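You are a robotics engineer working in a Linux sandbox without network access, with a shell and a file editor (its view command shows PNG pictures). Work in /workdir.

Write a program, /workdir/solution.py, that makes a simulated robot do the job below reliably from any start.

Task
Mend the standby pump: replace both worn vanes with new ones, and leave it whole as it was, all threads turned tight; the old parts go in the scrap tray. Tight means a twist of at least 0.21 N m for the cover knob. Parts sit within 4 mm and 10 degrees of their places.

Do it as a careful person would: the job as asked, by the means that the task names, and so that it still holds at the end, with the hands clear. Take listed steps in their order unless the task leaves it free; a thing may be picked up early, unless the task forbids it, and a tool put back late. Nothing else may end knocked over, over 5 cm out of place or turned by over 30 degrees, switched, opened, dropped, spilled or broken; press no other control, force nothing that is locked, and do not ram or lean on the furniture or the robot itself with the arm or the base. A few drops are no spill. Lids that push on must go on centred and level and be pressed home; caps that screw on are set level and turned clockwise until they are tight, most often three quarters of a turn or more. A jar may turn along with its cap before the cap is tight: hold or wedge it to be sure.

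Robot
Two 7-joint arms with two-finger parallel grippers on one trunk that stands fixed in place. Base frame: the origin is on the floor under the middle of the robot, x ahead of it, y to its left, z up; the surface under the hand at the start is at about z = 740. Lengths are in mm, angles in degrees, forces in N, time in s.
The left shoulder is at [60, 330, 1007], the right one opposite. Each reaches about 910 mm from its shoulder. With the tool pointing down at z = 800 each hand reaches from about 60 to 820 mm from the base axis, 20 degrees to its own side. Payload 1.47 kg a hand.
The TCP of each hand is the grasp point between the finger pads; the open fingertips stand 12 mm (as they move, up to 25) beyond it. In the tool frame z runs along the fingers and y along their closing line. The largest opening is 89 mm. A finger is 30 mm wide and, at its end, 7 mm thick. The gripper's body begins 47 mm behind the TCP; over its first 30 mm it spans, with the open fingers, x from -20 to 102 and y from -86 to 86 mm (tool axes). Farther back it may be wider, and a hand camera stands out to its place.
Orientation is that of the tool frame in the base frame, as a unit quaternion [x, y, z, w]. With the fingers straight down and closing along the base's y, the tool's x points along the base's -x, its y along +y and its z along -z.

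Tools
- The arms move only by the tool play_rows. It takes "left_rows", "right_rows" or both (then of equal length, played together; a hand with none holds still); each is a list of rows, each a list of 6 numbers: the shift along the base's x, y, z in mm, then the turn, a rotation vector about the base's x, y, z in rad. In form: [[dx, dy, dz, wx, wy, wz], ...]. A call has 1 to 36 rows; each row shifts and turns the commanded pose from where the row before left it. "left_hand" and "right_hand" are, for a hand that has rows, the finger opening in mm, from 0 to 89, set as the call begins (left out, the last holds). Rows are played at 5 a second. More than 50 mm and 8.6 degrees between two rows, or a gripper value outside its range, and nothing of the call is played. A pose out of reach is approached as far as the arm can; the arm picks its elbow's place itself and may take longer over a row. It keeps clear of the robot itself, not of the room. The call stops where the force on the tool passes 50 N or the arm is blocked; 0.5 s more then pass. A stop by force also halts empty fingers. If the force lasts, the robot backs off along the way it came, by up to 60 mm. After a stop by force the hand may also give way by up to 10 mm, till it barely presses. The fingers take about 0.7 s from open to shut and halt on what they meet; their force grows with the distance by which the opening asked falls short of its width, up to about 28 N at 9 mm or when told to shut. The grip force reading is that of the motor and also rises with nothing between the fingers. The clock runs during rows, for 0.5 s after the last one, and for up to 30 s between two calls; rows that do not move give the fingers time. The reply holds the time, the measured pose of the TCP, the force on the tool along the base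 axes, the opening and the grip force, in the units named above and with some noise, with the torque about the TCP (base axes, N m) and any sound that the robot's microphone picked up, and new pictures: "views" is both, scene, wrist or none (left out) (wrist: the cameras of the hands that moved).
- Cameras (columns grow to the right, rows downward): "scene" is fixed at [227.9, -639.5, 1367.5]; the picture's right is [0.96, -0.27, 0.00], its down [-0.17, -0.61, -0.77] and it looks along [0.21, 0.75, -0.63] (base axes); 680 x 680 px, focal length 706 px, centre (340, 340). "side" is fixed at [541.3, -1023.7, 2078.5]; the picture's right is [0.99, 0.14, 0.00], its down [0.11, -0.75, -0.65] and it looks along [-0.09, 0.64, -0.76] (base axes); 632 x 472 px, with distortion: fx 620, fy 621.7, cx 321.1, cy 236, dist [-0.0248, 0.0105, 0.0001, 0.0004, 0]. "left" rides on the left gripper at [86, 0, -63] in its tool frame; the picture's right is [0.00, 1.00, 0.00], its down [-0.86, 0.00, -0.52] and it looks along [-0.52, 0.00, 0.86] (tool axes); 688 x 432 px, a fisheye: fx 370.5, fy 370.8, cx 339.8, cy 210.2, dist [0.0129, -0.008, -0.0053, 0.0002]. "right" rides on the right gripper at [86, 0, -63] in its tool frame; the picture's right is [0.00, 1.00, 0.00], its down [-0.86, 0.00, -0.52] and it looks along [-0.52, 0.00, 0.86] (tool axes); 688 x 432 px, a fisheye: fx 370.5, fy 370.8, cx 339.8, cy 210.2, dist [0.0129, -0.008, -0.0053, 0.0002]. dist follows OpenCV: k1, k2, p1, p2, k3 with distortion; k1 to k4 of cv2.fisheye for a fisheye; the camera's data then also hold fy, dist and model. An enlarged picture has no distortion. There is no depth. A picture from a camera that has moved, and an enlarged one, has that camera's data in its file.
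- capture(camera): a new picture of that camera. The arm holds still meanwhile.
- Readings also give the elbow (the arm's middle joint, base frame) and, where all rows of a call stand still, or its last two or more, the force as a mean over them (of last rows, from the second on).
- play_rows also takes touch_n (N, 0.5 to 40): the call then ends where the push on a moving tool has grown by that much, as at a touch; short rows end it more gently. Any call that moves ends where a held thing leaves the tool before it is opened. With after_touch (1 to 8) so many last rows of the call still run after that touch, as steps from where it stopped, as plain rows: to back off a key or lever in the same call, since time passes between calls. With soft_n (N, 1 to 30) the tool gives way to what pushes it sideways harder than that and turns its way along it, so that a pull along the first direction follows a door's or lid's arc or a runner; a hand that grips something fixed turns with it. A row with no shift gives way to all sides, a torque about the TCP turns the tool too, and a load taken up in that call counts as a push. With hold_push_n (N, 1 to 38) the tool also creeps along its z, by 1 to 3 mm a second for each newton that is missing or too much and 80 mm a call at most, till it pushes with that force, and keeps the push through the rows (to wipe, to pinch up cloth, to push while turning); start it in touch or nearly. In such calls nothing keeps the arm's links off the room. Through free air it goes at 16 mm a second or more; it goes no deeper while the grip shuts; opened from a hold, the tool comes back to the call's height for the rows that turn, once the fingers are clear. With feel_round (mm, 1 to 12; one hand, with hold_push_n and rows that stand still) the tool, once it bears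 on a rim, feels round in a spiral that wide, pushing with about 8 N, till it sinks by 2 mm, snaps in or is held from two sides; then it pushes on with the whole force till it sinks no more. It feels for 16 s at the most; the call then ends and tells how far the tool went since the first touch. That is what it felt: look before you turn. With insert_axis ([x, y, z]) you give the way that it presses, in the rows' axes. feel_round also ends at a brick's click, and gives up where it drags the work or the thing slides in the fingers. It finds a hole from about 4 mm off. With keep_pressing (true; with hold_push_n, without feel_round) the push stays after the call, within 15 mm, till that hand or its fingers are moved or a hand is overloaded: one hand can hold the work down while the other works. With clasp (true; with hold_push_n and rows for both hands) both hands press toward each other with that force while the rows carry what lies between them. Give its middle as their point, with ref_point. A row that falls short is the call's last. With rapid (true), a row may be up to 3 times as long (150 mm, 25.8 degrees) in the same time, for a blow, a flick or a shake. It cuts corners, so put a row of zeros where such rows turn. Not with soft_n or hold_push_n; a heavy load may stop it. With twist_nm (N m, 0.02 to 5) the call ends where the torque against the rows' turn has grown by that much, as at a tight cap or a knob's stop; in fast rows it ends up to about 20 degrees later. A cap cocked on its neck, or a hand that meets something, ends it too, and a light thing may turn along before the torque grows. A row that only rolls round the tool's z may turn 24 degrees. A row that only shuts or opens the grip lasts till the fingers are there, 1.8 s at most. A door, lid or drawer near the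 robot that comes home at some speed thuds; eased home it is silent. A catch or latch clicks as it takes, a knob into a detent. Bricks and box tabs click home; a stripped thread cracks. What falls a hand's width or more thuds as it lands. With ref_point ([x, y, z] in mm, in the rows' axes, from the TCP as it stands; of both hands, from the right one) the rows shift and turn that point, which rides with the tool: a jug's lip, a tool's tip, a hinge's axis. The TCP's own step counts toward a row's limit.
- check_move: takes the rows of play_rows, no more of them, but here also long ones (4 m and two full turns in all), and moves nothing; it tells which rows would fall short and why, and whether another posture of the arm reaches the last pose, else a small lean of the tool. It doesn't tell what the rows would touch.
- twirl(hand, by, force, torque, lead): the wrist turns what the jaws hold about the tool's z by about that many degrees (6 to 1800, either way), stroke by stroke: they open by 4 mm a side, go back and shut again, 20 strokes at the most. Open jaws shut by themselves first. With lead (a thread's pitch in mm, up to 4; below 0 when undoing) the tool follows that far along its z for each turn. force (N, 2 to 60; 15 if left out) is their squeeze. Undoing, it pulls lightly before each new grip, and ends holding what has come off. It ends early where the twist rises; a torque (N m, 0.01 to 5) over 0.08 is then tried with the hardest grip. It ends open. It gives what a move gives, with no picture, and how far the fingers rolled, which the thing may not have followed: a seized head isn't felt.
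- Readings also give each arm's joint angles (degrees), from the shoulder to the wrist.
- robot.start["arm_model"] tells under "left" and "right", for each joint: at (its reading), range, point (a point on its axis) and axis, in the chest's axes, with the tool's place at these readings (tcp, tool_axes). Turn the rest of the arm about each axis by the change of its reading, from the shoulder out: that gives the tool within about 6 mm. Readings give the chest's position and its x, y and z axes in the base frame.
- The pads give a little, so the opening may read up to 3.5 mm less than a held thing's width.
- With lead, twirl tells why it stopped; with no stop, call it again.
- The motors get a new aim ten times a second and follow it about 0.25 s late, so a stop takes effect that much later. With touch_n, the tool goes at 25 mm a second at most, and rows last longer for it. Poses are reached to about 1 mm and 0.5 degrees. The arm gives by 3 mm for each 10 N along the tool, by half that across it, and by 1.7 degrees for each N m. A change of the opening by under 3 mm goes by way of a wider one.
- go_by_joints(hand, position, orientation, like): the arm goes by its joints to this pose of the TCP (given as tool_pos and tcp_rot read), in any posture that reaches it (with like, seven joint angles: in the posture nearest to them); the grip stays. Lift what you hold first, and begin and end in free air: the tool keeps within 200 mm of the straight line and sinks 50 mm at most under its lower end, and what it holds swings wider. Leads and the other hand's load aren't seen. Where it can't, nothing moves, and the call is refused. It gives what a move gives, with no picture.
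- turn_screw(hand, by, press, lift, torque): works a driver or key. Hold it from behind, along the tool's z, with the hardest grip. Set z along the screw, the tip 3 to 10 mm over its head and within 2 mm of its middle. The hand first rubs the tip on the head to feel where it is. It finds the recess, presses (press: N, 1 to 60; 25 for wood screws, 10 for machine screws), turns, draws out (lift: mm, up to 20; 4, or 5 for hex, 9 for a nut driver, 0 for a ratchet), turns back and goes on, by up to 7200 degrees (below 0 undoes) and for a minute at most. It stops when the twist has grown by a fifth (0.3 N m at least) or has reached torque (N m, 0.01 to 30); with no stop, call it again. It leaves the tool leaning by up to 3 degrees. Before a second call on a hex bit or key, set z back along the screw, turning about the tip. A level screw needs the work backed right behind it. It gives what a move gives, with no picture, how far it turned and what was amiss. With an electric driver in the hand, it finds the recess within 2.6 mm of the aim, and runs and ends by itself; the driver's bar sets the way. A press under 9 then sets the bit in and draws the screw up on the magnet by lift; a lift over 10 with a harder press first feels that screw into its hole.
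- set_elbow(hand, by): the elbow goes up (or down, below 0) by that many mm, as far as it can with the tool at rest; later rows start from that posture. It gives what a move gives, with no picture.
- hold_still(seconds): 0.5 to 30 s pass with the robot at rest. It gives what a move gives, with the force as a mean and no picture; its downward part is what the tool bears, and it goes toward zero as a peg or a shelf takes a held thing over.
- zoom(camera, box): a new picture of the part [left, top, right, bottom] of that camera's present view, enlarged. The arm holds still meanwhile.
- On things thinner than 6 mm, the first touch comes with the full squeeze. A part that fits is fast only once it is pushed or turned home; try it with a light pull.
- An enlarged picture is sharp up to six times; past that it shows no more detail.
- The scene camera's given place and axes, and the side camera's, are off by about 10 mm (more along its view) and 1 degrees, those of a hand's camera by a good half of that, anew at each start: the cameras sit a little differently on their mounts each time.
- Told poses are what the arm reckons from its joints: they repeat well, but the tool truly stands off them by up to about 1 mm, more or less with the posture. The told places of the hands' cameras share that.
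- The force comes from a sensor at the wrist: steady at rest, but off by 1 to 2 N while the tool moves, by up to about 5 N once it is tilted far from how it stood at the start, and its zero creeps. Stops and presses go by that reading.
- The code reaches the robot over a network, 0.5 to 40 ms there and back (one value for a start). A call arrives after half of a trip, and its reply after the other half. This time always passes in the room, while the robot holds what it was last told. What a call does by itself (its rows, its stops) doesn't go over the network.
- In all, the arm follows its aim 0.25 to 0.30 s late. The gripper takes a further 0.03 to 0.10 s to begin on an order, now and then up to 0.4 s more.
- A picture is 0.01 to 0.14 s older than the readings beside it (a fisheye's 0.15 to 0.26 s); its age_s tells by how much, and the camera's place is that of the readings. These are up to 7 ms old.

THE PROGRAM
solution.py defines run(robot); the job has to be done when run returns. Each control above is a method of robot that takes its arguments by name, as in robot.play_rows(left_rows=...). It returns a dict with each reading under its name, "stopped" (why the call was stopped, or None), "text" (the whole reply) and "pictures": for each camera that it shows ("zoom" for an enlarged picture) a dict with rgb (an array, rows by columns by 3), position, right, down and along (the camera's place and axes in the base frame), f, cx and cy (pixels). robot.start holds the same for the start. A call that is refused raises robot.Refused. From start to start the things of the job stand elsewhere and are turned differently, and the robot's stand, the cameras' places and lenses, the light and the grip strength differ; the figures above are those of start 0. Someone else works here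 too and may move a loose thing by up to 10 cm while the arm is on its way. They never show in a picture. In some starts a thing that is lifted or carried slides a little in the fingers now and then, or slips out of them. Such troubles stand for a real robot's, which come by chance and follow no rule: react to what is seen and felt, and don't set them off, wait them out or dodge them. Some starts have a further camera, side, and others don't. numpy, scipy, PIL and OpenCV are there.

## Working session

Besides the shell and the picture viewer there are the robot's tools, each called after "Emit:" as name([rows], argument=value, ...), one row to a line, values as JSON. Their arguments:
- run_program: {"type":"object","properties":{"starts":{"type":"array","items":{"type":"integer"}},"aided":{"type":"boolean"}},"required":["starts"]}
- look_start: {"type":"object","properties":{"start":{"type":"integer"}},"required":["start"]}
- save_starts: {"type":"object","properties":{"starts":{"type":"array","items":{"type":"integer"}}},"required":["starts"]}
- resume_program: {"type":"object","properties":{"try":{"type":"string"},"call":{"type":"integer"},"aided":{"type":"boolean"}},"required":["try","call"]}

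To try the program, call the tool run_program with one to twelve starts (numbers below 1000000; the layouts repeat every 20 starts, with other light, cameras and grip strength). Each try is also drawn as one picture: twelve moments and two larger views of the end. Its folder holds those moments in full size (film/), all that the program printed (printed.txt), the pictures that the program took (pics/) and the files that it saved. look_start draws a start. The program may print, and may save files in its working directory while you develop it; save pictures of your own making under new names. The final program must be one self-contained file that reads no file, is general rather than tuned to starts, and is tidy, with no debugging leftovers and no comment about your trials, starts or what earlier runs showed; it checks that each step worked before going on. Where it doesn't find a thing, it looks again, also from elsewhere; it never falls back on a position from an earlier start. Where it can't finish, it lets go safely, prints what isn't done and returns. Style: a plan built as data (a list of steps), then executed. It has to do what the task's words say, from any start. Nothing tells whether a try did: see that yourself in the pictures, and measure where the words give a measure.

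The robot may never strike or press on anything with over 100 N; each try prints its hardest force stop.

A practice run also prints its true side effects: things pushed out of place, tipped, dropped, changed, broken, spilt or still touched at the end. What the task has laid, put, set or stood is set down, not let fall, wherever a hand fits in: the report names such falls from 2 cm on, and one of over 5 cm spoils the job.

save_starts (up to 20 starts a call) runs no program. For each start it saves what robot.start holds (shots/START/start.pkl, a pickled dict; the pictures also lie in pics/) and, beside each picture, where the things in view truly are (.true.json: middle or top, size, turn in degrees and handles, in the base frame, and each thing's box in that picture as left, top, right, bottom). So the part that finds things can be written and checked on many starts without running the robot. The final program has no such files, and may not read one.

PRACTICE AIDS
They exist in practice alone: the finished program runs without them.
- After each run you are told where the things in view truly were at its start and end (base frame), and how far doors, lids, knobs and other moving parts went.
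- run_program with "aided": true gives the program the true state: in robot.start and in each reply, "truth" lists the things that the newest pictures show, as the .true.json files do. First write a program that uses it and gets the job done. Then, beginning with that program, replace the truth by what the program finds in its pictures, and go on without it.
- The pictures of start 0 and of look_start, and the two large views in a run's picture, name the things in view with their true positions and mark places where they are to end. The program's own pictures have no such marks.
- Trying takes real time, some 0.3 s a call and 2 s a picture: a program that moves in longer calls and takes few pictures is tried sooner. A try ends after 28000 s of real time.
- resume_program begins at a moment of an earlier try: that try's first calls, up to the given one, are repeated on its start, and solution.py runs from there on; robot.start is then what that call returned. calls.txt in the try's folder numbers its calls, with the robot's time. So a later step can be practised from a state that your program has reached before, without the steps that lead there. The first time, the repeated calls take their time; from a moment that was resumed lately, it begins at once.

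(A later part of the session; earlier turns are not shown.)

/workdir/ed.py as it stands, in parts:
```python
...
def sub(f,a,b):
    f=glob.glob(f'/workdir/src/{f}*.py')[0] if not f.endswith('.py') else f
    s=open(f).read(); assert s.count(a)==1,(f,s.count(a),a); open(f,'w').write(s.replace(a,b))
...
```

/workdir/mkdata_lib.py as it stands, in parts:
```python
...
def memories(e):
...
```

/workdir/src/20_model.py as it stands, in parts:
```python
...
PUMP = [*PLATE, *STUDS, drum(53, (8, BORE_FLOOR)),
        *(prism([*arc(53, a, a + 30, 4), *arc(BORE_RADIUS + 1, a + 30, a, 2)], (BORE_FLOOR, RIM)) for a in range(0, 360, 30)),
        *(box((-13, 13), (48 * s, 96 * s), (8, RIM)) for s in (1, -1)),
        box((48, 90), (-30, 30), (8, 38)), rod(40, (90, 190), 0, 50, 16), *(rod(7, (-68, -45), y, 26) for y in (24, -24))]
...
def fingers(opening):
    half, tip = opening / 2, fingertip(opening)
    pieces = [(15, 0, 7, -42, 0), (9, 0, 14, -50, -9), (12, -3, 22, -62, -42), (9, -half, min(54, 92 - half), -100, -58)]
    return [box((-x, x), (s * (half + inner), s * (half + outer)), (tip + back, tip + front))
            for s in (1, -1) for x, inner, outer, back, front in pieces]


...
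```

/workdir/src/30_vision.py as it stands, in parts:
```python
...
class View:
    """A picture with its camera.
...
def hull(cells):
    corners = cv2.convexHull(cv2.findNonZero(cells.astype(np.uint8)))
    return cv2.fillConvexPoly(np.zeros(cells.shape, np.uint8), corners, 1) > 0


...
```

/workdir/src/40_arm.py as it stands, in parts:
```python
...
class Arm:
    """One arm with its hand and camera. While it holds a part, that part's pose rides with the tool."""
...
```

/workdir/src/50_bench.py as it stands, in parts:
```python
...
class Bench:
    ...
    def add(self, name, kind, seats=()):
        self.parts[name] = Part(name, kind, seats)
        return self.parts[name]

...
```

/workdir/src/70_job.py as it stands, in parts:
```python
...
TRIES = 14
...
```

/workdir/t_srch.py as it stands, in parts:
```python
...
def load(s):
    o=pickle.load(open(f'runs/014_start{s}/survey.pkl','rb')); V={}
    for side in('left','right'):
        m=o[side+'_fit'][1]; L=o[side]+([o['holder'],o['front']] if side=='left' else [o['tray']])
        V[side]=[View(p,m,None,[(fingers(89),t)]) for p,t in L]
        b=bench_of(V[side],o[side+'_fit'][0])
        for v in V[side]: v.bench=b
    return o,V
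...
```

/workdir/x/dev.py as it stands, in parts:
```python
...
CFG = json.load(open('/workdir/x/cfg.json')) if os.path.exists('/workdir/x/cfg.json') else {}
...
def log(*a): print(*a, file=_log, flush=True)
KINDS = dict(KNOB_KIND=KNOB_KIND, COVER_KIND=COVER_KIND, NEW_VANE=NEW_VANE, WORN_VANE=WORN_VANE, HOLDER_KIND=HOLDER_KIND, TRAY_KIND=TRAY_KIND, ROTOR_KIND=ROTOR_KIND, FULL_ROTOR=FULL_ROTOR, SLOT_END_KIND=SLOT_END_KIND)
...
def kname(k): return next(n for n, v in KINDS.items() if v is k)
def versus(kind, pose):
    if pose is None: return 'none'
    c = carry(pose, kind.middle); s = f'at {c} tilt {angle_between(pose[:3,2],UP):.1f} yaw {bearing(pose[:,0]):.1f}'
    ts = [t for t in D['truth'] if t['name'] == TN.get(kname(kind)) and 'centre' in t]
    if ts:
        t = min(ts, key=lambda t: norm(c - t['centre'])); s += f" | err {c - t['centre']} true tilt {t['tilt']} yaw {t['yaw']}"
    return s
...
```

```bash
cd /workdir; cat src/60*
```

```text
# ---------------------------------------------------------------- picking and placing

HOVER = frame((0, 0, -36))
SPARE_PLACES = [(-135, 0, 0), (-135, 170, 0), (-135, -170, 0), (110, 200, 0)]
NUDGES = [frame(), *(frame(1.3 * heading(a)) for a in range(0, 360, 60)),
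          *(frame(2.6 * heading(a)) for a in range(15, 360, 30))]

Goal = namedtuple("Goal", "pose cost", defaults=(0,))
Move = namedtuple("Move", "arm grip opening goal")


def pinches(part, terrain):
    """The grips by which a part can be had as it lies, upright or leaning, with the fingers clear of the ground."""
    handle = part.kind.handle.surface(1)
    centre = carry(part.pose, part.kind.handle.centre)
    for closing in (s * c for c in part.kind.closings for s in (1, -1)):
        across, depths = part.pose[:3, :3] @ closing, handle @ closing
        if abs(across[2]) > 0.6:
            continue
        face, width = carry(part.pose, handle[depths > depths.max() - 0.6]), np.ptp(depths)
        along = unit(across * across[2] - UP)
        upright = frame(centre)
        upright[:3, :3] = np.array([np.cross(across, along), across, along]).T
        tip = fingertip(width)
        for lean, shift in itertools.product(range(-55, 56, 11), range(-20, 21, 8)):
            pose = upright @ frame(turn=(0, lean, 0)) @ frame((shift, 0, 12 - tip))
            lack = 0.7 - terrain.gap(carry(pose, skin_of_fingers(round(width) + 4)))
            pose = pose @ frame((0, 0, max(lack, 0) / pose[2, 2]))
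            x, _, z = carry(inv(pose), face).T
            pinched = np.sum((abs(x) < 15) & (z < tip) & (z > tip - 42))
            if pinched >= 8:
                yield Grip(inv(part.pose) @ pose, width, 1000 / np.sqrt(pinched) + 300 * abs(across[2]))


def plan_move(bench, part, grips, goals, arms):
    """The cheapest way of gripping a part that also serves to bring it to one of the goals, or None."""
    terrain = bench.terrain(part)
    held = bench.holder_of(part)
    if held:
        arms, grips = [arm for arm in arms if arm is held], [Grip(inv(held.hold), held.width, 0)]
    if not (arms and grips and goals):
        return None
    in_part = np.array([grip.pose for grip in grips])
    picks, places = part.pose @ in_part, np.array([goal.pose for goal in goals]) @ in_part[:, None]
    turns = 20 * norm(places[..., :3, :3] - picks[:, None, :3, :3], axis=(-1, -2))
    whims = 80 * part.misses * bench.random.random(len(grips))
    fixed = turns + np.add.outer([grip.cost for grip in grips] + whims, [goal.cost for goal in goals])
    costs = np.array([fixed + arm.strain(places) + (0 if held else arm.strain(picks)[:, None]) + 100 * (arm is not arms[0])
                      for arm in arms])

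    def fits(pose, width, opening, margin):
        return all(terrain.gap(carry(pose, hand_points(o)), margin) > 0 for o in (round(width), opening))

    @functools.lru_cache(None)
    def pick_opening(g):
        openings = (round(grips[g].width + slack) for slack in (15, 8))
        return next((o for o in openings if (held or fits(picks[g], grips[g].width, o, 1))
                     and not pierces(part, grips[g].pose, o)), None)

    @functools.lru_cache(None)
    def pick_reached(a, g):
        return bool(held) or arms[a].reaches(picks[g] @ HOVER, picks[g])

    refusals = 0
    for index in np.argsort(costs, axis=None)[:min(np.isfinite(costs).sum(), 20000)]:
        a, g, k = np.unravel_index(index, costs.shape)
        opening = pick_opening(g)
        if opening and fits(places[g, k], grips[g].width, opening, 1) and pick_reached(a, g):
            if arms[a].reaches(raised(picks[g], 40), raised(places[g, k], 40), places[g, k]):
                return Move(arms[a], grips[g], opening, goals[k].pose)
            refusals += 1
            if refusals > 40:
                break
    return None


def pierces(part, grip_pose, opening):
    points = carry(grip_pose, hand_points(opening))
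    return any(solid.depth(points).max() > 0 for solid in part.kind.solids)


def back_out(arm):
    arm.shift(arm.pose[:3, :3] @ place_of(HOVER), 60)


def reach_for(bench, part, arm, grip, opening):
    """Brings the open fingers round a part, after a last look at it from just above."""
    bench.use(arm).travel(part.pose @ grip.pose @ HOVER, bench.terrain(), opening)
    if not bench.confirm(part, arm.look(part.points)):
        raise Trouble(f"the {part.name} is not where it was")
    part.note_seat()
    pose = part.pose @ grip.pose
    grounded = bench.terrain(part).gap(carry(pose, hand_points(round(grip.width)))) < 3
    arm.move(pose @ HOVER, 30)
    touched = arm.feel(pose @ frame((0, 0, 6 * grounded)), 3, 12 if grounded else 20)
    if touched and carry(inv(pose), arm.place)[2] < -4 - 2 * grounded:
        back_out(arm)
        part.known = False
        raise Trouble(f"the fingers met something on their way to the {part.name}")


def pick(bench, part, move):
    arm, width = move.arm, move.grip.width
    part.misses += 1
    reach_for(bench, part, arm, move.grip, move.opening)
    arm.set_opening(0)
    if not 0.6 * width < arm.opening < width + 3:
        arm.set_opening(move.opening)
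        back_out(arm)
        part.known = False
        raise Trouble(f"the fingers missed the {part.name}")
    arm.take(part, width)
    lift(bench, arm)


def clearance(bench, arm, pose):
    """How far the load has to rise from a pose, with the hand, to be clear of all round it."""
    points = carry(pose @ inv(arm.hold), arm.points())
    return max(CARRY_GAP - bench.terrain().gap(points, 4), 0)


def lift(bench, arm):
    """Raises the load clear; where it sticks, the hand gives way sideways."""
    clear = raised(arm.pose, clearance(bench, arm, arm.load.pose))
    if arm.feel(clear, 12, 25) and arm.move(clear, 15, soft_n=3):
        raise Trouble(f"the {arm.load.name} is stuck")


def hover(bench, arm, goal, least=0):
    """Carries the load to just over a goal."""
    arm.travel(raised(goal, max(clearance(bench, arm, goal), least)) @ inv(arm.hold), bench.terrain())


def gauge_load(bench, arm, views=None):
    """Sees how the load now sits in the fingers, in which it may have slid."""
    part = arm.load
    views = views or [arm.look(part.points)]
    pinch = arm.pose @ frame((0, 0, fingertip(arm.width) - 8))
    spreads = (1.5, 0.5, 2, 0.6, 3, 1.5) if len(views) == 1 else (3, 1, 3, 0.6, 6, 0.4)
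    slid = (frame(slide * pinch[:3, 2]) @ part.pose for slide in (0, 4, 8))
    fits = [refit(part.kind, pose, views, bench.bodies(), spreads, axes=pinch) for pose in slid]
    fit = fits[np.argmax([fit.support - 0.03 * k for k, fit in enumerate(fits)])]
    if fit.support > FAINT:
        part.pose = fit.pose
        arm.take(part, arm.width)


def height_over(arm, goal):
    return (arm.load.middle - carry(goal, arm.load.kind.middle))[2]


def lower(arm, goal, force=4, beyond=6):
    """Lowers the load toward a goal till it meets something; tells how far over the goal it then is."""
    arm.feel(raised(goal, -beyond) @ inv(arm.hold), force)
    return height_over(arm, goal)


def align(arm, goal):
    """Sets the load right over a goal, at its present height."""
    arm.move(raised(goal, height_over(arm, goal)) @ inv(arm.hold), 30)


def sink(arm, goal, nudges):
    """Lowers the load into a seat. Where it catches, it is eased off and tried a little to the side."""
    deepest, tries = np.inf, [goal]
    while tries:
        aim = tries.pop(0)
        align(arm, aim)
        height = lower(arm, aim)
        if height < 6:
            return
        if height < deepest - 4:
            deepest, tries = height, [aim @ nudge for nudge in nudges]
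        arm.shift(3 * UP)
    raise Trouble(f"the {arm.load.name} does not go down into its seat")


def release(arm, goal, opening):
    """Lets go of the load, which has come to rest at the goal's height."""
    arm.load.pose = raised(arm.load.pose, -height_over(arm, goal))
    arm.load = None
    arm.set_opening(opening)
    back_out(arm)


def leave(bench, arm, goal, opening):
    """Lets go of the load, and looks whether it has stayed."""
    part = arm.load
    release(arm, goal, opening)
    bench.confirm(part, arm.look(part.points), (2, 2, 1.5, 1.5, 1.5, 3))


def set_down(bench, arm, goal, opening):
    part = arm.load
    hover(bench, arm, goal, 28)
    gauge_load(bench, arm)
    align(arm, goal)
    if lower(arm, goal, 3, 14) > 10:
        bench.rule_out(part.points)
        lift(bench, arm)
        raise Trouble(f"something is in the way under the {part.name}")
    leave(bench, arm, goal, opening)


def spare_goals(bench, part, wish, stances, arm):
    """Poses in which a part can rest on bare bench in an arm's reach, as near to the wished place as there is room."""
    terrain = bench.free_ground(part)
    yaw = bearing(bench.pump[:, 0])
    shifts = sorted((np.array([x, y, 0]) for x in range(-360, 361, 12) for y in range(-360, 361, 12)), key=norm)
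    footprint = carry(part.kind.resting(UP, wish, yaw), part.kind.skin[::3])
    margin = 16 if len(stances) == 1 else 40
    place = next((wish + shift for shift in shifts if 300 < arm.distance_to(wish + shift) < 640
                  and terrain.gap(footprint + shift, margin) > -1), None)
    if place is None:
        return []
    goals = [Goal(part.kind.resting(up, place, yaw + turn), cost) for up, cost in stances for turn in range(0, 360, 30)]
    return [goal for goal in goals if terrain.gap(carry(goal.pose, part.kind.skin[::3]), 14) > -1]


def carry_over(bench, part, grips, goals, arms, place):
    """Picks a part up by one of the grips and places it at one of the goals, if there is a way; tells whether there was."""
    move = plan_move(bench, part, grips, goals, arms)
    if move:
        if not move.arm.load:
            pick(bench, part, move)
        place(bench, move.arm, move.goal, move.opening)
    return bool(move)


def all_grips(bench, part):
    """Every grip on a part as it lies. The empty hands make room, so that either arm can be tried."""
    bench.park(*(arm for arm in bench.arms if not arm.load))
    return [*part.kind.grips, *pinches(part, bench.terrain(part))]


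def regrasp(bench, part, arm):
    """Moves a part that an arm cannot work with as it lies to a better stance or place, if there is a way."""
    grips = all_grips(bench, part)
    here = np.array([*part.middle[:2], bench.pump[2, 3]])
    return any(carry_over(bench, part, grips, spare_goals(bench, part, wish, part.kind.stances, arm), bench.arms, set_down)
               for wish in (here, *carry(bench.pump, SPARE_PLACES)))


def ways_out(bench, part, terrain):
    """The shifts along which a part is free to slide, first those that end on the most open ground."""
    points, shifts = part.points, []
    floor = min(terrain.gap(points, -1), 0) - 1.5
    for way in ROUND:
        path = np.arange(5, 96, 5)[:, None] * way
        shifts += list(path[np.logical_and.accumulate(terrain.gap(points + path[:, None], -1) > floor)][3::3])
    disc = part.middle + np.array([radius * way for radius in range(10, 61, 10) for way in ROUND])

    def cost(shift):
        steps = abs(terrain.under(disc + shift) - terrain.under(part.middle + shift))
        return np.minimum(steps, 25).mean() + 0.03 * norm(shift) + bench.random.random()

    return sorted(shifts, key=cost)


def presses(bench, part, terrain):
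    """Pairs of an arm and a pose in which its shut fingers bear on a part and on nothing else, the best first."""
    relief, found = Terrain(place_of(bench.pump), [(part.kind.solids, part.pose)]), []
    spots = [part.middle, *(part.middle + 0.7 * (bench.random.permutation(part.points)[:24] - part.middle))]
    for yaw, swing in itertools.product(range(0, 360, 30), ((0, 0), (0, 22), (0, -22), (18, 0), (-18, 0))):
        tips = carry(tool((0, 0, 0), yaw, swing), skin_of_fingers(0))
        lowest = tips[tips[:, 2] < tips[:, 2].min() + 0.5].mean(0)
        for spot in spots:
            pose = tool(spot - lowest, yaw, swing)
            pose = raised(pose, -relief.gap(tips + spot - lowest))
            if terrain.gap(carry(pose, hand_points(0)), 2) > 2.5:
                found += [(arm.strain(pose) + 5 * norm((spot - part.middle)[:2]) + 0.2 * arm.distance_to(spot), arm, pose)
                          for arm in bench.arms]
    return [(arm, pose) for cost, arm, pose in sorted(found, key=lambda f: f[0]) if np.isfinite(cost)]


def drag(bench, part):
    """Bears on a part with shut fingers and slides it toward open ground, if there is a way; tells whether there was."""
    if bench.holder_of(part):
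        return False
    bench.park(*bench.arms)
    terrain = bench.terrain(part)
    ways = ((shift, arm, pose) for shift, (arm, pose) in itertools.product(ways_out(bench, part, terrain), presses(bench, part, terrain)[:300])
            if all(terrain.gap(carry(frame(share * shift) @ pose, hand_points(0)), 2) > 1 for share in np.linspace(1, 0.1, 8)))
    for shift, arm, pose in itertools.islice(ways, 60):
        if arm.reaches(raised(pose, 30), pose, frame(shift) @ pose):
            arm.travel(raised(pose, 30), bench.terrain(), 0)
            part.known, part.misses = False, 0
            if arm.feel(raised(pose, -6), 3):
                arm.move(frame(shift) @ pose_at(arm.aimed), 20, hold_push_n=6, soft_n=12)
                part.pose = frame(shift) @ part.pose
            arm.shift(30 * UP, 60)
            return True
    return False


def bring(bench, part, arrived, goals, place, arms, any_grip=False):
    """Gets a part to where arrived() holds: goals() lists the poses to aim for and place puts it into one.

    A part that has fallen there is picked up and set down anew, unless the fingers keep missing it."""
    ways = [lambda: part.misses > 1 and drag(bench, part),
            lambda: carry_over(bench, part, part.kind.grips, goals(), arms, place),
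            lambda: carry_over(bench, part, all_grips(bench, part)[:None if any_grip else len(part.kind.grips)], goals(), arms, place),
            lambda: regrasp(bench, part, arms[0]),
            lambda: drag(bench, part)]
    for _ in range(6):
        if not part.known:
            bench.locate(part)
        if not bench.holder_of(part) and arrived() and (not part.fallen or part.misses > 3):
            return
        bench.unwind()
        if not any(way() for way in ways):
            part.known, part.misses = bool(bench.holder_of(part)), part.misses + 2
            raise Trouble(f"the {part.name} lies where the fingers cannot get at it", 2)
    raise Trouble(f"the {part.name} does not stay where it is put")
```

```bash
cd /workdir; cat src/70*; cat x/dev.py cfg.py mk.py
```

```text
# ---------------------------------------------------------------- the steps of the job

# Yaw, pitch and distance of the views from which a hand's camera is calibrated on the pump.
CALIBRATION = [(30, 0, 225), (80, 35, 235), (130, 0, 320), (180, 0, 205), (225, 35, 240), (270, -12, 240)]
KNOB_SEATS = {"left": frame(STUD_PLACES[0] + EAR_TOP * UP), "right": frame(STUD_PLACES[1] + EAR_TOP * UP)}
COVER_SEAT = frame(RIM * UP)
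TIGHT = 0.3
VANE_NAMES = ("first", "second")


def pump_sightings(bench):
    """Rough poses of the pump: from the fixed cameras and the hands as they stand, then from other lookouts."""
    pictures = [bench.robot.capture(camera=name)["pictures"][name] for name in bench.robot.start["pictures"]]
    poses = [pose for picture in pictures for pose in knob_pairs(View(picture), BENCH_HEIGHT)]
    yield from sorted(poses, key=lambda p: -sum(norm(place_of(p) - place_of(q)) < 40 for q in poses))
    for arm, y, yaw in itertools.product(bench.arms, (180, 20), (0, 180)):
        bench.use(arm).travel(tool((400, arm.sign * y, arm.home[2]), arm.sign * yaw), bench.terrain())
        yield from knob_pairs(arm.look(), BENCH_HEIGHT)


def calibrate(bench, arm):
    """Fits the pump and the hand camera's mount to pictures from all round it, which are returned.

    The pictures tell heights least well, so the bench keeps its given height if they nearly agree with it."""
    terrain, views = bench.terrain(), []
    arm.mount = frame()
    for yaw, pitch, distance in CALIBRATION:
        bench.use(arm).travel(arm.viewpoint(carry(bench.pump, 80 * UP), arm.sign * yaw, pitch, distance), terrain)
        views.append(arm.look())
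    ring = carry(bench.pump, [radius * way for radius in (140, 180, 220) for way in ROUND])
    arm.bench = np.median(np.vstack([sample(v.rgb, v.project(ring[v.sees(ring, bench.bodies())])) for v in views]), 0)
    for view in views:
        view.bench = arm.bench
    knobs = [Piece(KNOB, seat, RED) for seat in KNOB_SEATS.values()]
    fit = fit_edges(views, knobs, bench.pump, (12, 12, 10, 0.01, 0.01, 3), (20, 12, 7, 4, 2.5), mount_spreads=(7, 7, 15, 1, 1, 1))
    fit = fit_edges(views, [*knobs, Piece(COVER, COVER_SEAT, VIOLET)], fit.pose, (10, 10, 10, 0.01, 0.01, 3), (2.5, 1.5, 1),
                    mount_spreads=(6, 6, 6, 1, 1, 1))
    lack = BENCH_HEIGHT - fit.pose[2, 3]
    lack *= abs(lack) < 4.5
    arm.mount = inv(views[0].told) @ raised(views[0].pose, lack)
    for view in views:
        view.mount = arm.mount
    return fit._replace(pose=raised(fit.pose, lack)), views


def set_pump(bench, pose):
    bench.pump = pose
    bench.add("cover", COVER_KIND, [pose @ COVER_SEAT])
    bench.add("rotor", FULL_ROTOR, [pose @ frame(ROTOR_PLACE)])
    for side, seat in KNOB_SEATS.items():
        bench.add(f"{side} knob", KNOB_KIND, [pose @ seat, raised(pose @ seat, THREAD_LENGTH)])


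def find_pump(bench):
    for pose in pump_sightings(bench):
        set_pump(bench, pose)
        for arm in (bench.right, bench.left):
            fit, arm.first_views = calibrate(bench, arm)
            if fit.support < FAINT:
                break
            set_pump(bench, fit.pose)
        else:
            bench.bare = bare_bench(bench.left.first_views + bench.right.first_views, bench.terrain())
            bench.extent = hull(bench.bare)
            return
    raise Trouble("the pump was not found")


def find_thing(bench, name, kind):
    part = bench.add(name, kind)
    if not any(bench.seek(part, arm.first_views, place_of(bench.pump), 420) for arm in bench.arms):
        bench.locate(part)


def find_new_vanes(bench):
    seats = [bench.parts["holder"].pose @ frame(place) for place in HOLDER_SLOTS]
    seats.sort(key=lambda seat: norm(place_of(seat) - place_of(bench.pump)))
    seats = [seat @ spin(180 * (seat[:3, 0] @ bench.pump[:3, 0] < 0)) for seat in seats]
    vanes = [bench.add(f"{name} new vane", NEW_VANE, [seat]) for name, seat in zip(VANE_NAMES, seats)]
    for vane in vanes:
        if not bench.examine(vane, vane.pose):
            bench.locate(vane)
    bench.remember(bench.left.first_views + bench.right.first_views)


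def twirl(bench, arm, knob, by, **options):
    """Turns a knob on its stud till the wrist tells of a stop, which is returned."""
    yaw = arm.mid_yaw + 120 * np.sign(by)
    knob.pose = raised(knob.seats[0], knob.pose[2, 3] - knob.seats[0][2, 3])
    grip = KNOB_KIND.grips[0]._replace(pose=frame(KNOB_GRIP * UP, (yaw - bearing(knob.pose[:, 0])) * UP) @ DOWN)
    reach_for(bench, knob, arm, grip, 48)
    lowest = place_of(knob.seats[0]) + KNOB_GRIP * UP
    for _ in range(6):
        for _ in range(2):
            arm.move(tool(lowest + np.clip(arm.place[2] - lowest[2], 0, THREAD_LENGTH) * UP, yaw))
        stopped = arm.call("twirl", hand=arm.side, by=by, lead=float(np.sign(by) * THREAD_PITCH), **options)
        knob.pose = arm.pose @ inv(grip.pose)
        if stopped:
            return stopped
    return ""


def on_stud(knob):
    return any(knob.astray(seat) < 5 for seat in knob.seats)


def unscrew(bench, side):
    knob, arm = bench.parts[f"{side} knob"], getattr(bench, side)
    if not knob.known:
        bench.locate(knob)
    if arm.load or not on_stud(knob):
        return
    if "come off" not in twirl(bench, arm, knob, -720, force=25):
        arm.set_opening(48)
        back_out(arm)
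        knob.known = False
        raise Trouble(f"the {knob.name} has not come off")
    arm.take(knob, KNOB_KIND.grips[0].width)
    lift(bench, arm)


def set_aside(bench, name, side, wish):
    part, arm = bench.parts[name], getattr(bench, side)

    def aside():
        return part.pose[2, 2] > 0.99 and part.pose[2, 3] < bench.pump[2, 3] + 4 and arm.distance_to(part.middle) < 660

    bring(bench, part, aside, lambda: spare_goals(bench, part, carry(bench.pump, wish), [(UP, 0)], arm), set_down, [arm])


def slot_seat(bench, rotor, angle):
    """The pose of a vane in the rotor's slot at an angle: its outer edge stands just off the bore."""
    slot = rotor @ spin(angle)
    ahead, beside, _ = carry(inv(slot), place_of(bench.pump))
    return slot @ frame((ahead + np.sqrt(BORE_RADIUS ** 2 - beside ** 2) - 16.3, 0, 0))


def vane_colours(bench, seat, views):
    """How black and how brown the top of a vane in this seat would look in the views."""
    top = carry(seat, [(x, y, 44) for x in range(-10, 11, 2) for y in (-1, 0, 1)])
    return np.array([np.mean([sample(view.likeness(colour), view.project(top)) for view in views]) for colour in (BLACK, BROWN)])


def rotor_views(bench):
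    centre = bench.pump @ frame(ROTOR_PLACE)
    views = bench.views_of(carry(centre, 44 * UP), 160, carry(centre, drum(46, (15, 44)).corners))
    if not views:
        raise Trouble("no hand can get a view of the rotor")
    return views


def inspect_rotor(bench):
    """Finds the rotor's slots, and tells the worn vanes, which are brown, from the sound black ones."""
    views, quarters = rotor_views(bench), range(0, 360, 90)
    rotor = max((bench.pump @ frame(ROTOR_PLACE, a * UP) for a in range(0, 90, 2)),
                key=lambda pose: sum(vane_colours(bench, slot_seat(bench, pose, a), views).max() for a in quarters))
    vanes = [Piece(VANE, inv(rotor) @ slot_seat(bench, rotor, a), None, True) for a in quarters]
    fit = fit_edges(views, [Piece(ROTOR, frame(), None, True), *vanes], rotor, (1.5, 1.5, 1, 0.01, 0.01, 3), (2.5, 1.5, 1, 0.7),
                    [(PUMP, bench.pump)])
    seats = [slot_seat(bench, fit.pose, a) for a in quarters]
    colours = [vane_colours(bench, seat, views) for seat in seats]
    worn = [seat for seat, (black, brown) in zip(seats, colours) if brown > max(black, 0.25)]
    if fit.support < FAINT or len(worn) != 2:
        raise Trouble(f"{len(worn)} worn vanes were seen in the rotor")
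    bench.add("rotor", ROTOR_KIND, [fit.pose])
    for k, seat in enumerate(seats):
        bench.add(f"end of slot {k}", SLOT_END_KIND, [seat])
    for k, seat in enumerate(seat for seat in seats if not any(seat is other for other in worn)):
        bench.add(f"{VANE_NAMES[k]} sound vane", NEW_VANE, [seat])
    for name, seat, other in zip(VANE_NAMES, worn, worn[::-1]):
        bench.add(f"{name} worn vane", WORN_VANE, [seat, other])
        bench.parts[f"{name} new vane"].seats[:0] = [seat, other]
    bench.remember(views)


def in_tray(bench, vane):
    return TRAY_ROOM.depth(carry(inv(bench.parts["tray"].pose), vane.middle)) > 0


def lay_in_tray(bench, arm, goal, opening):
    """Lays the held vane on the tray's floor. One that is held on end is leant over, to sink down flat."""
    vane, tray = arm.load, bench.parts["tray"]
    in_tray_frame = inv(tray.pose) @ goal
    arm.travel(raised(goal, 21 + CARRY_GAP) @ inv(arm.hold), bench.terrain())
    if not bench.confirm(tray, arm.look(), (3, 3, 0.1, 0.01, 0.01, 3)):
        raise Trouble("the tray is not where it was")
    goal = tray.pose @ in_tray_frame
    align(arm, goal)
    if lower(arm, goal, 3) > 12:
        lift(bench, arm)
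        tray.known = False
        raise Trouble("something is in the way in the tray")
    arm.load, vane.known = None, False
    arm.set_opening(opening + 6)
    back_out(arm)


def scrap(bench, name):
    vane, tray = bench.parts[name], bench.parts["tray"]

    def goals():
        if not tray.known:
            bench.locate(tray)
        terrain, poses = bench.terrain(vane), []
        for lean, side, yaw in itertools.product((20, 90, 160), (25, -25), (0, 180)):
            for up in ((0, s * np.sin(np.radians(lean)), np.cos(np.radians(lean))) for s in (1, -1)):
                poses.append(tray.pose @ WORN_VANE.resting(np.array(up), np.array([side, 0, TRAY_FLOOR]), yaw))
        return [Goal(pose, -50 * terrain.gap(carry(pose, WORN_VANE.skin), 8)) for pose in poses]

    if not tray.known:
        bench.locate(tray)
    bring(bench, vane, lambda: in_tray(bench, vane), goals, lay_in_tray, bench.arms, any_grip=True)


def lower_into_slot(bench, arm, goal, opening):
    """The hand's own camera sees the held vane edge on, so the other hand looks too; both views are pinned on the rotor."""
    vane, rotor = arm.load, bench.parts["rotor"]
    hover(bench, arm, goal)
    points = np.vstack([vane.points, rotor.points])
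    views = [arm.look(points), *bench.side_views(arm, points)]
    for view in views:
        fit = fit_edges([view], [Piece(ROTOR, frame(), None, True)], rotor.pose, (2, 2, 0.05, 0.01, 0.01, 0.01), (4, 2.5, 1.5, 1),
                        [*bench.bodies(rotor), (VANE, vane.pose)])
        if fit.support > FAINT:
            view.mount = inv(view.told) @ rotor.pose @ inv(fit.pose) @ view.pose
    gauge_load(bench, arm, views)
    outward = np.sign(goal[:3, 0] @ (place_of(goal) - place_of(rotor.pose)))
    steps = [(1, 0), (-1, 0), (0, 0.9), (0, -0.9), (2, 0), (-2, 0), (1.5, 1.5), (1.5, -1.5)]
    sink(arm, goal @ frame((0.4 * outward, 0, 0)), [frame((along * outward, across, 0)) for along, across in steps])
    release(arm, goal, opening)
    vane.known = bench.examine(vane, goal)


def fit_vane(bench, name):
    vane = bench.parts[name]
    seat = vane.seats[0]
    goals = [Goal(seat @ twin, 200 * bool(k)) for k, twin in enumerate(NEW_VANE.twins)]
    bring(bench, vane, lambda: vane.astray(seat) < 3.5, lambda: goals, lower_into_slot, [bench.left])


def check_rotor(bench):
    """Sees that a black vane is down in each of the four slots, and refits any that is not."""
    views = rotor_views(bench)
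    vanes = [part for part in bench.parts.values() if part.kind is NEW_VANE]
    for vane in vanes:
        fit = refit(NEW_VANE, vane.seats[0], views, bench.bodies(vane), (2, 2, 2, 2, 2, 2), (3, 1.5, 1))
        vane.pose, vane.known = fit.pose, fit.support > LIKELY
    for vane in vanes:
        fit_vane(bench, vane.name)


def lower_over_studs(bench, arm, goal, opening):
    hover(bench, arm, goal)
    gauge_load(bench, arm)
    turns = [spin(0.8), spin(-0.8)] * (arm.load.kind is COVER_KIND)
    sink(arm, goal, [*NUDGES[:7], *turns, *NUDGES[7:]])
    leave(bench, arm, goal, opening)


def fit_cover(bench):
    cover = bench.parts["cover"]
    bring(bench, cover, lambda: cover.astray(cover.seats[0]) < 3, lambda: [Goal(cover.seats[0])], lower_over_studs, [bench.left])


def tighten(bench, side):
    knob, arm = bench.parts[f"{side} knob"], getattr(bench, side)
    goals = [Goal(knob.seats[1] @ twin) for twin in KNOB_KIND.twins]
    bring(bench, knob, lambda: on_stud(knob), lambda: goals, lower_over_studs, [arm])
    stopped = twirl(bench, arm, knob, 720, torque=TIGHT)
    back_out(arm)
    if "rose to the torque" not in stopped:
        knob.known = False
        raise Trouble(f"the {knob.name} has not come tight")
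    knob.pose = knob.seats[0]
    if not bench.confirm(knob, arm.look(knob.points), (1, 1, 3, 0.1, 0.1, 0.1)) or knob.astray(knob.seats[0]) > 3.5:
        twirl(bench, arm, knob, -90, force=60)
        raise Trouble(f"the {knob.name} is tight before it is down")


def check_tray(bench):
    tray = bench.parts["tray"]
    if not bench.examine(tray, tray.pose):
        bench.locate(tray)
    for name in VANE_NAMES:
        vane = bench.parts[f"{name} worn vane"]
        vane.known = in_tray(bench, vane) and bench.examine(vane, vane.pose)
        scrap(bench, vane.name)


def clear_hands(bench):
    for arm in bench.arms:
        if arm.load:
            lift(bench, arm)
            if not regrasp(bench, arm.load, arm):
                raise Trouble(f"there is no room for the {arm.load.name}")
    bench.park(*bench.arms)


# ---------------------------------------------------------------- the plan

Step = namedtuple("Step", "text action arguments", defaults=((),))

PLAN = [
    Step("find the pump and calibrate the hand cameras on it", find_pump),
    Step("find the scrap tray", find_thing, ("tray", TRAY_KIND)),
    Step("find the vane holder", find_thing, ("holder", HOLDER_KIND)),
    Step("find the new vanes", find_new_vanes),
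    Step("unscrew the left knob", unscrew, ("left",)),
    Step("set the left knob aside", set_aside, ("left knob", "left", (-75, 145, 0))),
    Step("unscrew the right knob", unscrew, ("right",)),
    Step("set the right knob aside", set_aside, ("right knob", "right", (0, -145, 0))),
    Step("set the cover aside", set_aside, ("cover", "left", (125, 240, 0))),
    Step("find the worn vanes", inspect_rotor),
    Step("lay the first worn vane in the scrap tray", scrap, ("first worn vane",)),
    Step("lay the second worn vane in the scrap tray", scrap, ("second worn vane",)),
    Step("fit the first new vane", fit_vane, ("first new vane",)),
    Step("fit the second new vane", fit_vane, ("second new vane",)),
    Step("check the four vanes", check_rotor),
    Step("put the cover back", fit_cover),
    Step("screw the left knob tight", tighten, ("left",)),
    Step("screw the right knob tight", tighten, ("right",)),
    Step("check the scrap tray", check_tray),
    Step("take the hands clear", clear_hands),
]
TRIES = 14


def attempt(bench, step):
    """Carries out a step, again and again if need be; tells whether it worked."""
    tries = 0
    while tries < TRIES:
        try:
            step.action(bench, *step.arguments)
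            return True
        except (Trouble, bench.robot.Refused) as trouble:
            print(f"trouble while trying to {step.text}: {trouble}")
            tries += getattr(trouble, "tries", 1)
    return False


def run(robot):
    bench = Bench(robot)
    for index, step in enumerate(PLAN):
        if not attempt(bench, step):
            attempt(bench, PLAN[-1])
            print("Not done:", "; ".join(left.text for left in PLAN[index:-1] or [step]))
            return
    print("The pump is mended.")
# dev harness (never part of the final program)
import pickle, time, os, traceback, json
np.set_printoptions(precision=1, suppress=True, linewidth=220)
CFG = json.load(open('/workdir/x/cfg.json')) if os.path.exists('/workdir/x/cfg.json') else {}
_log = open('log.txt', 'w'); D = dict(n=0, truth=[], pic=0, views=[])
def log(*a): print(*a, file=_log, flush=True)
KINDS = dict(KNOB_KIND=KNOB_KIND, COVER_KIND=COVER_KIND, NEW_VANE=NEW_VANE, WORN_VANE=WORN_VANE, HOLDER_KIND=HOLDER_KIND, TRAY_KIND=TRAY_KIND, ROTOR_KIND=ROTOR_KIND, FULL_ROTOR=FULL_ROTOR, SLOT_END_KIND=SLOT_END_KIND)
TN = dict(KNOB_KIND='cover knob', COVER_KIND='pump cover', NEW_VANE='carbon vane', WORN_VANE='worn vane', TRAY_KIND='scrap tray')
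def kname(k): return next(n for n, v in KINDS.items() if v is k)
def versus(kind, pose):
    if pose is None: return 'none'
    c = carry(pose, kind.middle); s = f'at {c} tilt {angle_between(pose[:3,2],UP):.1f} yaw {bearing(pose[:,0]):.1f}'
    ts = [t for t in D['truth'] if t['name'] == TN.get(kname(kind)) and 'centre' in t]
    if ts:
        t = min(ts, key=lambda t: norm(c - t['centre'])); s += f" | err {c - t['centre']} true tilt {t['tilt']} yaw {t['yaw']}"
    return s
class Proxy:
    def __init__(s, robot): s._r = robot; s.start = robot.start; s.Refused = robot.Refused; D['truth'] = robot.start.get('truth', [])
    def __getattr__(s, name):
        def f(**kw):
            try: r = getattr(s._r, name)(**kw)
            except s._r.Refused as e: log('   REFUSED', name, e); raise
            D['n'] += 1
            if r.get('truth'): D['truth'] = r['truth']
            if name in ('check_move',):
                if 'short' in r['text']: log('   check_move:', r['text'][:150].replace('\n', ' '))
                return r
            if name in ('capture', 'zoom'): return r
            side = kw.get('hand') or ('left' if 'left_rows' in kw else 'right')
            if side + '_tool_pos' not in r: return r
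            P = frame(r[side + '_tool_pos'], Rotation.from_quat(r[side + '_tcp_rot']).as_rotvec(degrees=True))
            o = {k: v for k, v in kw.items() if not k.endswith('rows') and k != 'hand'}
            extra = [l for l in r['text'].split('\n') if not l.startswith(('time', 'left', 'right', 'chest', 'stopped', 'strokes'))]
            log(f"  #{D['n']} t{r['time']} {name if name!='play_rows' else len(kw[side+'_rows'])} {side[0]} {coordinates(P, 150 if side=='left' else -150)} F{np.array(r[side+'_ft_force'])} op{r[side+'_opening']}" + (f" J{np.round(r[side+'_joint angles']).astype(int)}" if len(kw.get(side+'_rows','x'*9))>8 else ''), o or '', r['stopped'] or '', *extra)
            return r
        return f
def _wrap(name, show):
    f = globals()[name]
    def g(*a, **k):
        t = time.time(); D['depth'] = D.get('depth', 0) + 1
        try: r = f(*a, **k)
        finally: D['depth'] -= 1
        if D['depth'] == 0: log(f'   {name}', show(r, *a, **k), f'({time.time()-t:.1f}s)')
        return r
    globals()[name] = g
def _fit(r, kind, *a, **k):
    if CFG.get('keep', True):
        vs = next(x for x in a if isinstance(x, list) and x and isinstance(x[0], View)); bodies = next((x for x in a if isinstance(x, list) and x and isinstance(x[0], tuple)), [])
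        ids = []
        for v in vs:
            if not hasattr(v, 'id'):
                v.id = D['pic'] = D['pic'] + 1
                pickle.dump((v.picture, v.mount, v.bench, v.own[0][1], v.opening, D['truth']), open(f'view{v.id}.pkl', 'wb'))
            ids.append(v.id)
        D['fit'] = D.get('fit', 0) + 1
        names = {id(PUMP): 'PUMP', **{id(k_.shell): n for n, k_ in KINDS.items()}}
        pickle.dump(dict(kind=kname(kind), pose=r.pose, views=ids, first=a[0] if isinstance(a[0], np.ndarray) else None, bodies=[(names[id(s)], p) for s, p in bodies], truth=D['truth'], support=r.support), open(f"fit{D['fit']}.pkl", 'wb'))
    return f"[{D.get('fit')}] {kname(kind)} sup {r.support:.2f} " + versus(kind, r.pose)
for n in ('refit', 'polish'): _wrap(n, _fit)
_wrap('fit_edges', lambda r, views, pieces, pose, *a, **k: f'sup {r.support:.2f} at {place_of(r.pose)} yaw {bearing(r.pose[:,0]):.2f} moved {place_of(r.pose)-place_of(pose)} mount {place_of(views[0].mount)}')
_wrap('plan_move', lambda r, bench, part, grips, goals, arms: f'{part.name} {len(grips)}x{len(goals)} -> ' + ('NONE' if r is None else f'{r.arm.side} w{r.grip.width:.0f} o{r.opening} c{r.grip.cost:.0f} pick {r.arm.aim(part.pose@r.grip.pose)} place {r.arm.aim(r.goal@r.grip.pose)}'))
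_look = Arm.look
def look(s, points=None):
    v = _look(s, points); v.opening = s.opening; return v
Arm.look = look
_follow = Arm.follow
def follow(s, states, speed, **o):
    """deliberate drops: cfg drops = {part name: [fraction of the carry, ...]}"""
    plan = D['drops'].get(s.load.name) if s.load and speed == 80 else None
    if plan:
        f = plan.pop(0)
        if f is not None:
            st = list(paced(states, speed / 5, 8)); k = int(f * (len(st) - 1)); log('   DELIBERATE DROP', s.load.name, f)
            if k: s.play(st[:k + 1])
            st = st[k:k + 3]; s.play(st + st[-1:] * 2, round(s.width + 12)); s.set_opening(0); s.set_opening(0)
            return ''
    return _follow(s, states, speed, **o)
Arm.follow = follow
def save(bench, i):
    pickle.dump(dict(n=D['n'], step=i, pump=bench.pump, bare=bench.bare, parts=[(p.name, kname(p.kind), p.seats, p.pose, p.known) for p in bench.parts.values()],
        arms=[dict(mount=a.mount, bench=a.bench, load=a.load and a.load.name, hold=a.hold, width=a.width, home=a.home, first_pose=a.first_pose, pic=a.first_view.picture) for a in bench.arms]), open(f'state{i}.pkl', 'wb'))
def run(robot):
    robot = Proxy(robot); first = 0; D['drops'] = {k: list(v) for k, v in CFG.get('drops', {}).items()}
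    if CFG.get('random_drops'):
        rnd = np.random.default_rng(int(abs(np.sum(robot.start['pictures']['left']['rgb'], dtype=np.int64))) if robot.start.get('pictures') else None)
        for n, p in CFG['random_drops'].items():
            D['drops'][n] = [float(rnd.random()) if rnd.random() < q else None for q in p]
        log('DROPS', D['drops'])
    if CFG.get('resume'):
        S = pickle.load(open(min(CFG['resume'], key=lambda c: abs(c[1] - robot.start['time']))[0], 'rb')); first = S['step']; D['n'] = S['n']
        robot.start = dict(robot._r.hold_still(seconds=0.5)); D['n'] += 1; robot.start['pictures'] = {s: a['pic'] for s, a in zip(('left', 'right'), S['arms'])}
    bench = Bench(robot)
    if CFG.get('resume'):
        bench.pump, bench.bare = S['pump'], S['bare']
        for n, k, seats, pose, known in S['parts']:
            p = bench.add(n, KINDS[k], seats); p.pose, p.known = pose, known
        for a, d in zip(bench.arms, S['arms']):
            a.mount, a.bench, a.hold, a.width, a.home, a.first_pose = (d[k] for k in ('mount', 'bench', 'hold', 'width', 'home', 'first_pose')); a.load = d['load'] and bench.parts[d['load']]
    t0 = time.time()
    for i, step in enumerate(PLAN):
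        if i < first or i in CFG.get('skip', []): continue
        save(bench, i); log(f"STEP {i} {step.text}  call {D['n']} real {time.time()-t0:.0f}s")
        if i >= CFG.get('until', 99): break
        for k in range(CFG.get('tries', TRIES)):
            try: step.action(bench, *step.arguments); break
            except (Trouble, robot.Refused) as e: log('TROUBLE', e); print('trouble', step.text, e)
            except Exception: log(traceback.format_exc()); print(traceback.format_exc()); return
        else:
            save(bench, 100 + i); log('FAILED', step.text, 'call', D['n']); print('FAILED', step.text); return
    log('DONE', time.time() - t0); print('done')
import sys,json,subprocess
cfg=eval('dict('+(sys.argv[1] if len(sys.argv)>1 else '')+')')
if cfg.get('resume'):
    import pickle,re
    out=[]
    for a in cfg['resume'].split():
        run,k=a.split(':'); p=f'/workdir/runs/{run}/state{k}.pkl'; n=pickle.load(open(p,'rb'))['n']
        line=next(l for l in open(f'/workdir/runs/{run}/calls.txt') if re.match(rf'\s*{n}\b',l))
        print(run,'call',n,'|',line[:90].strip()); out.append((p,float(re.search(r'(\d+\.\d+)',line).group(1))))
    cfg['resume']=out
subprocess.run(['python3','/workdir/mk.py','/workdir/x/dev.py'])
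s=open('/workdir/solution.py').read()
import re
s=re.sub(r"CFG = json.load.*",lambda m:'CFG = '+repr(cfg),s); open('/workdir/solution.py','w').write(s)
compile(s,'s','exec')
import sys,glob
src='\n\n'.join(open(f).read() for f in sorted(glob.glob('/workdir/src/*.py')))
for t in sys.argv[1:]: src+='\n\n'+open(t).read()
open('/workdir/solution.py','w').write(src)
```

```bash
cd /workdir; df -h . | tail -1; du -sh runs; cat ed.py lg.sh; python3 - <<'E'
from ed import *
f='x/dev.py'
sub(f,'''def save(bench, i):
    pickle.dump(dict(n=D['n'], step=i, pump=bench.pump, bare=bench.bare, parts=[(p.name, kname(p.kind), p.seats, p.pose, p.known) for p in bench.parts.values()],''',
'''SHELLS = {'PUMP': PUMP, **{n: k_.shell for n, k_ in KINDS.items()}}
def save(bench, i):
    names = {id(v): n for n, v in SHELLS.items()}
    for k, v in enumerate(bench.memories):
        if not hasattr(v, 'file'):
            v.file = os.path.abspath(f'mem{k}.pkl')
            pickle.dump((v.picture, v.mount, v.bench, v.own[0][1], v.opening, [(names[id(s)], p) for s, p in v.own[1:]]), open(v.file, 'wb'))
    pickle.dump(dict(n=D['n'], step=i, pump=bench.pump, bare=bench.bare, memories=[os.path.basename(v.file) for v in bench.memories], mem_from=CFG.get('mem_from'), parts=[(p.name, kname(p.kind), p.seats, p.pose, p.known, p.fallen, p.misses) for p in bench.parts.values()],''')
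sub(f,'''        S = pickle.load(open(min(CFG['resume'], key=lambda c: abs(c[1] - robot.start['time']))[0], 'rb')); first''','''        path = min(CFG['resume'], key=lambda c: abs(c[1] - robot.start['time']))[0]; S = pickle.load(open(path, 'rb')); first''')
sub(f,'''        for n, k, seats, pose, known in S['parts']:
            p = bench.add(n, KINDS[k], seats); p.pose, p.known = pose, known''','''        bench.extent = hull(bench.bare)
        for name in S['memories']:
            pic, mount, bc, hand, op, own = pickle.load(open(os.path.dirname(path) + '/' + name, 'rb'))
            v = View(pic, mount, bc, [(fingers(op), hand), *((SHELLS[n], p) for n, p in own)]); v.opening = op; bench.memories.append(v)
        for n, k, seats, pose, known, fallen, misses in S['parts']:
            p = bench.add(n, KINDS[k], seats); p.pose, p.known, p.fallen, p.misses = pose, known, fallen, misses''')
sub(f,'''        for k in range(CFG.get('tries', TRIES)):
            try: step.action(bench, *step.arguments); break
            except (Trouble, robot.Refused) as e: log('TROUBLE', e); print('trouble', step.text, e)
            except Exception: log(traceback.format_exc()); print(traceback.format_exc()); return
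        else:
''','''        k = 0
        while k < CFG.get('tries', TRIES):
            try: step.action(bench, *step.arguments); break
            except (Trouble, robot.Refused) as e: log('TROUBLE', e, f'(real {time.time()-t0:.0f}s)'); k += getattr(e, 'tries', 1)
            except Exception: log(traceback.format_exc()); print(traceback.format_exc()); save(bench, 100 + i); return
        else:
''')
sub(f,'''_look = Arm.look''','''_drag = drag
def drag(bench, part):
    t = time.time(); log('   DRAG', part.name, versus(part.kind, part.pose)); r = _drag(bench, part); log('   DRAG ->', r, versus(part.kind, part.pose), f'({time.time()-t:.1f}s)'); return r
_look = Arm.look''')
E
cat t_stuck.py; cat dv.py show.py
```

```text
/dev/vda        252G  4.8G   77G   6% /
3.3G	runs
import glob
def sub(f,a,b):
    f=glob.glob(f'/workdir/src/{f}*.py')[0] if not f.endswith('.py') else f
    s=open(f).read(); assert s.count(a)==1,(f,s.count(a),a); open(f,'w').write(s.replace(a,b))
def cut(f,a,b,new=''):
    """replace from the start of a up to (not including) b"""
    f=glob.glob(f'/workdir/src/{f}*.py')[0] if not f.endswith('.py') else f
    s=open(f).read(); assert s.count(a)==1,(f,s.count(a),a); i=s.index(a); j=s.index(b,i+1) if b else len(s); open(f,'w').write(s[:i]+new+s[j:])
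#!/bin/bash
# usage: lg.sh run from_step [to_step]
awk -v a="STEP $2 " -v b="STEP ${3:-99} " 'index($0,a)==1{p=1} index($0,b)==1{p=0} p' runs/$1/log.txt | sed -E "s/stopped in row ([0-9]+) \((left|right) hand\): the force on the tool changed.*/TOUCH\1/; s/np.float64//; s/ +/ /g; s/\[ /[/g; s/ \]/]/g; s/-0\.( |\])/0\1/g; s/ \([0-9.]+s\)//" | cut -c1-${W:-170}
from show import *
run='022_start12'
f=getfit(run,57); views=f['views']; bodies=f['bodies']; seat=f['first']
seats=[p for s,p in bodies if s is NEW_VANE.shell]+[seat]
bodies=bodies+[(SLOT_END,s) for s in seats]; T=Terrain(place_of(bodies[0][1]),bodies)
t=time.time(); ims=[]
r=polish(NEW_VANE,seat,views,bodies,T); print('guess',r.support,carry(r.pose,NEW_VANE.middle))
for r in search(NEW_VANE,views,bodies,T,place_of(seat),100):
    print('%.2f'%r.support,carry(r.pose,NEW_VANE.middle),angle_between(r.pose[:3,2],UP),time.time()-t)
    if len(ims)<6: ims+=[pic(dict(f,bodies=bodies),v,r.pose) for v in views]
print([t for t in f['truth'] if 'carbon' in t['name']][:4])
tile(ims,3,scale=.75)
for run,i in (('022_start0',16),('022_start0',29),('022_start0',40),('022_start0',23),('022_start0',42),('022_start12',56)):
    f=getfit(run,i); b=f['bodies']+[(SLOT_END,p) for s,p in f['bodies']+[(VANE,f['first'])] if s is VANE and p[2,3]>765 and p[2,3]<780]
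    r=refit(f['kind'],f['first'],f['views'],b,(3,3,.4,.7,.7,4)); print(run,i,f['support'],r.support)
import glob,pickle,sys
from PIL import Image
def use(*pats):
    g={}
    for p in pats:
        for f in sorted(glob.glob(f'/workdir/src/{p}*.py')): exec(compile(open(f).read(),f,'exec'),g)
    return g
def tile(ims,n,path='v/o.png',scale=1):
    import numpy as np,cv2
    h=max(i.shape[0] for i in ims); w=max(i.shape[1] for i in ims)
    M=np.zeros((h*((len(ims)+n-1)//n),w*n,3),np.uint8)
    for k,i in enumerate(ims): M[k//n*h:k//n*h+i.shape[0],k%n*w:k%n*w+i.shape[1]]=np.clip(i,0,255)
    if scale!=1: M=cv2.resize(M,None,fx=scale,fy=scale,interpolation=cv2.INTER_AREA)
    Image.fromarray(M).save(path)
from dv import *
g=use('00','10','2','30'); globals().update(g)
import time
np.set_printoptions(precision=1,suppress=True,linewidth=200)
from t_srch import draw
def getview(run,i):
    p,m,b,t,op,tr=pickle.load(open(f'runs/{run}/view{i}.pkl','rb')); v=View(p,m,b,[(fingers(op),t)]); v.truth=tr; v.tool=t; return v
def getfit(run,i):
    f=pickle.load(open(f'runs/{run}/fit{i}.pkl','rb')); f['kname']=f['kind']; f['kind']=g[f['kind']]; f['views']=[getview(run,k) for k in f['views']]
    f['bodies']=[(PUMP if n=='PUMP' else g[n].shell,p) for n,p in f['bodies']]; f['terrain']=Terrain(place_of(f['bodies'][0][1]),f['bodies']); return f
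def pic(f,v,pose=None,half=230):
    pose=f['pose'] if pose is None else pose; k=f['kind']
    c=v.project(carry(pose,k.middle)); r=0.75*k.size*v.pixels_per_mm(carry(pose,k.middle)); z=half/r
    M=np.array([[z,0,half-z*c[0]],[0,z,half-z*c[1]]]); im=cv2.warpAffine((255*(v.picture['rgb']/255.)**.65).astype(np.uint8),M,(2*half,2*half),flags=cv2.INTER_CUBIC)
    _,px,_=outline(v,k.solids,pose,f['bodies'],False)
    for u in (px-c)*z+half: cv2.circle(im,(int(round(u[0]*16)),int(round(u[1]*16))),18,(0,255,0),-1,cv2.LINE_AA,4)
    return im
if __name__=='__main__':
    ims=[]
    for a in sys.argv[1:]:
        run,ids=a.split(':')
        for i in ids.split(','):
            f=getfit(run,int(i)); ims+=[pic(f,v) for v in f['views'][:3]]
    tile(ims,3 if len(ims)!=4 else 4,scale=1 if len(ims)<7 else .75)
```

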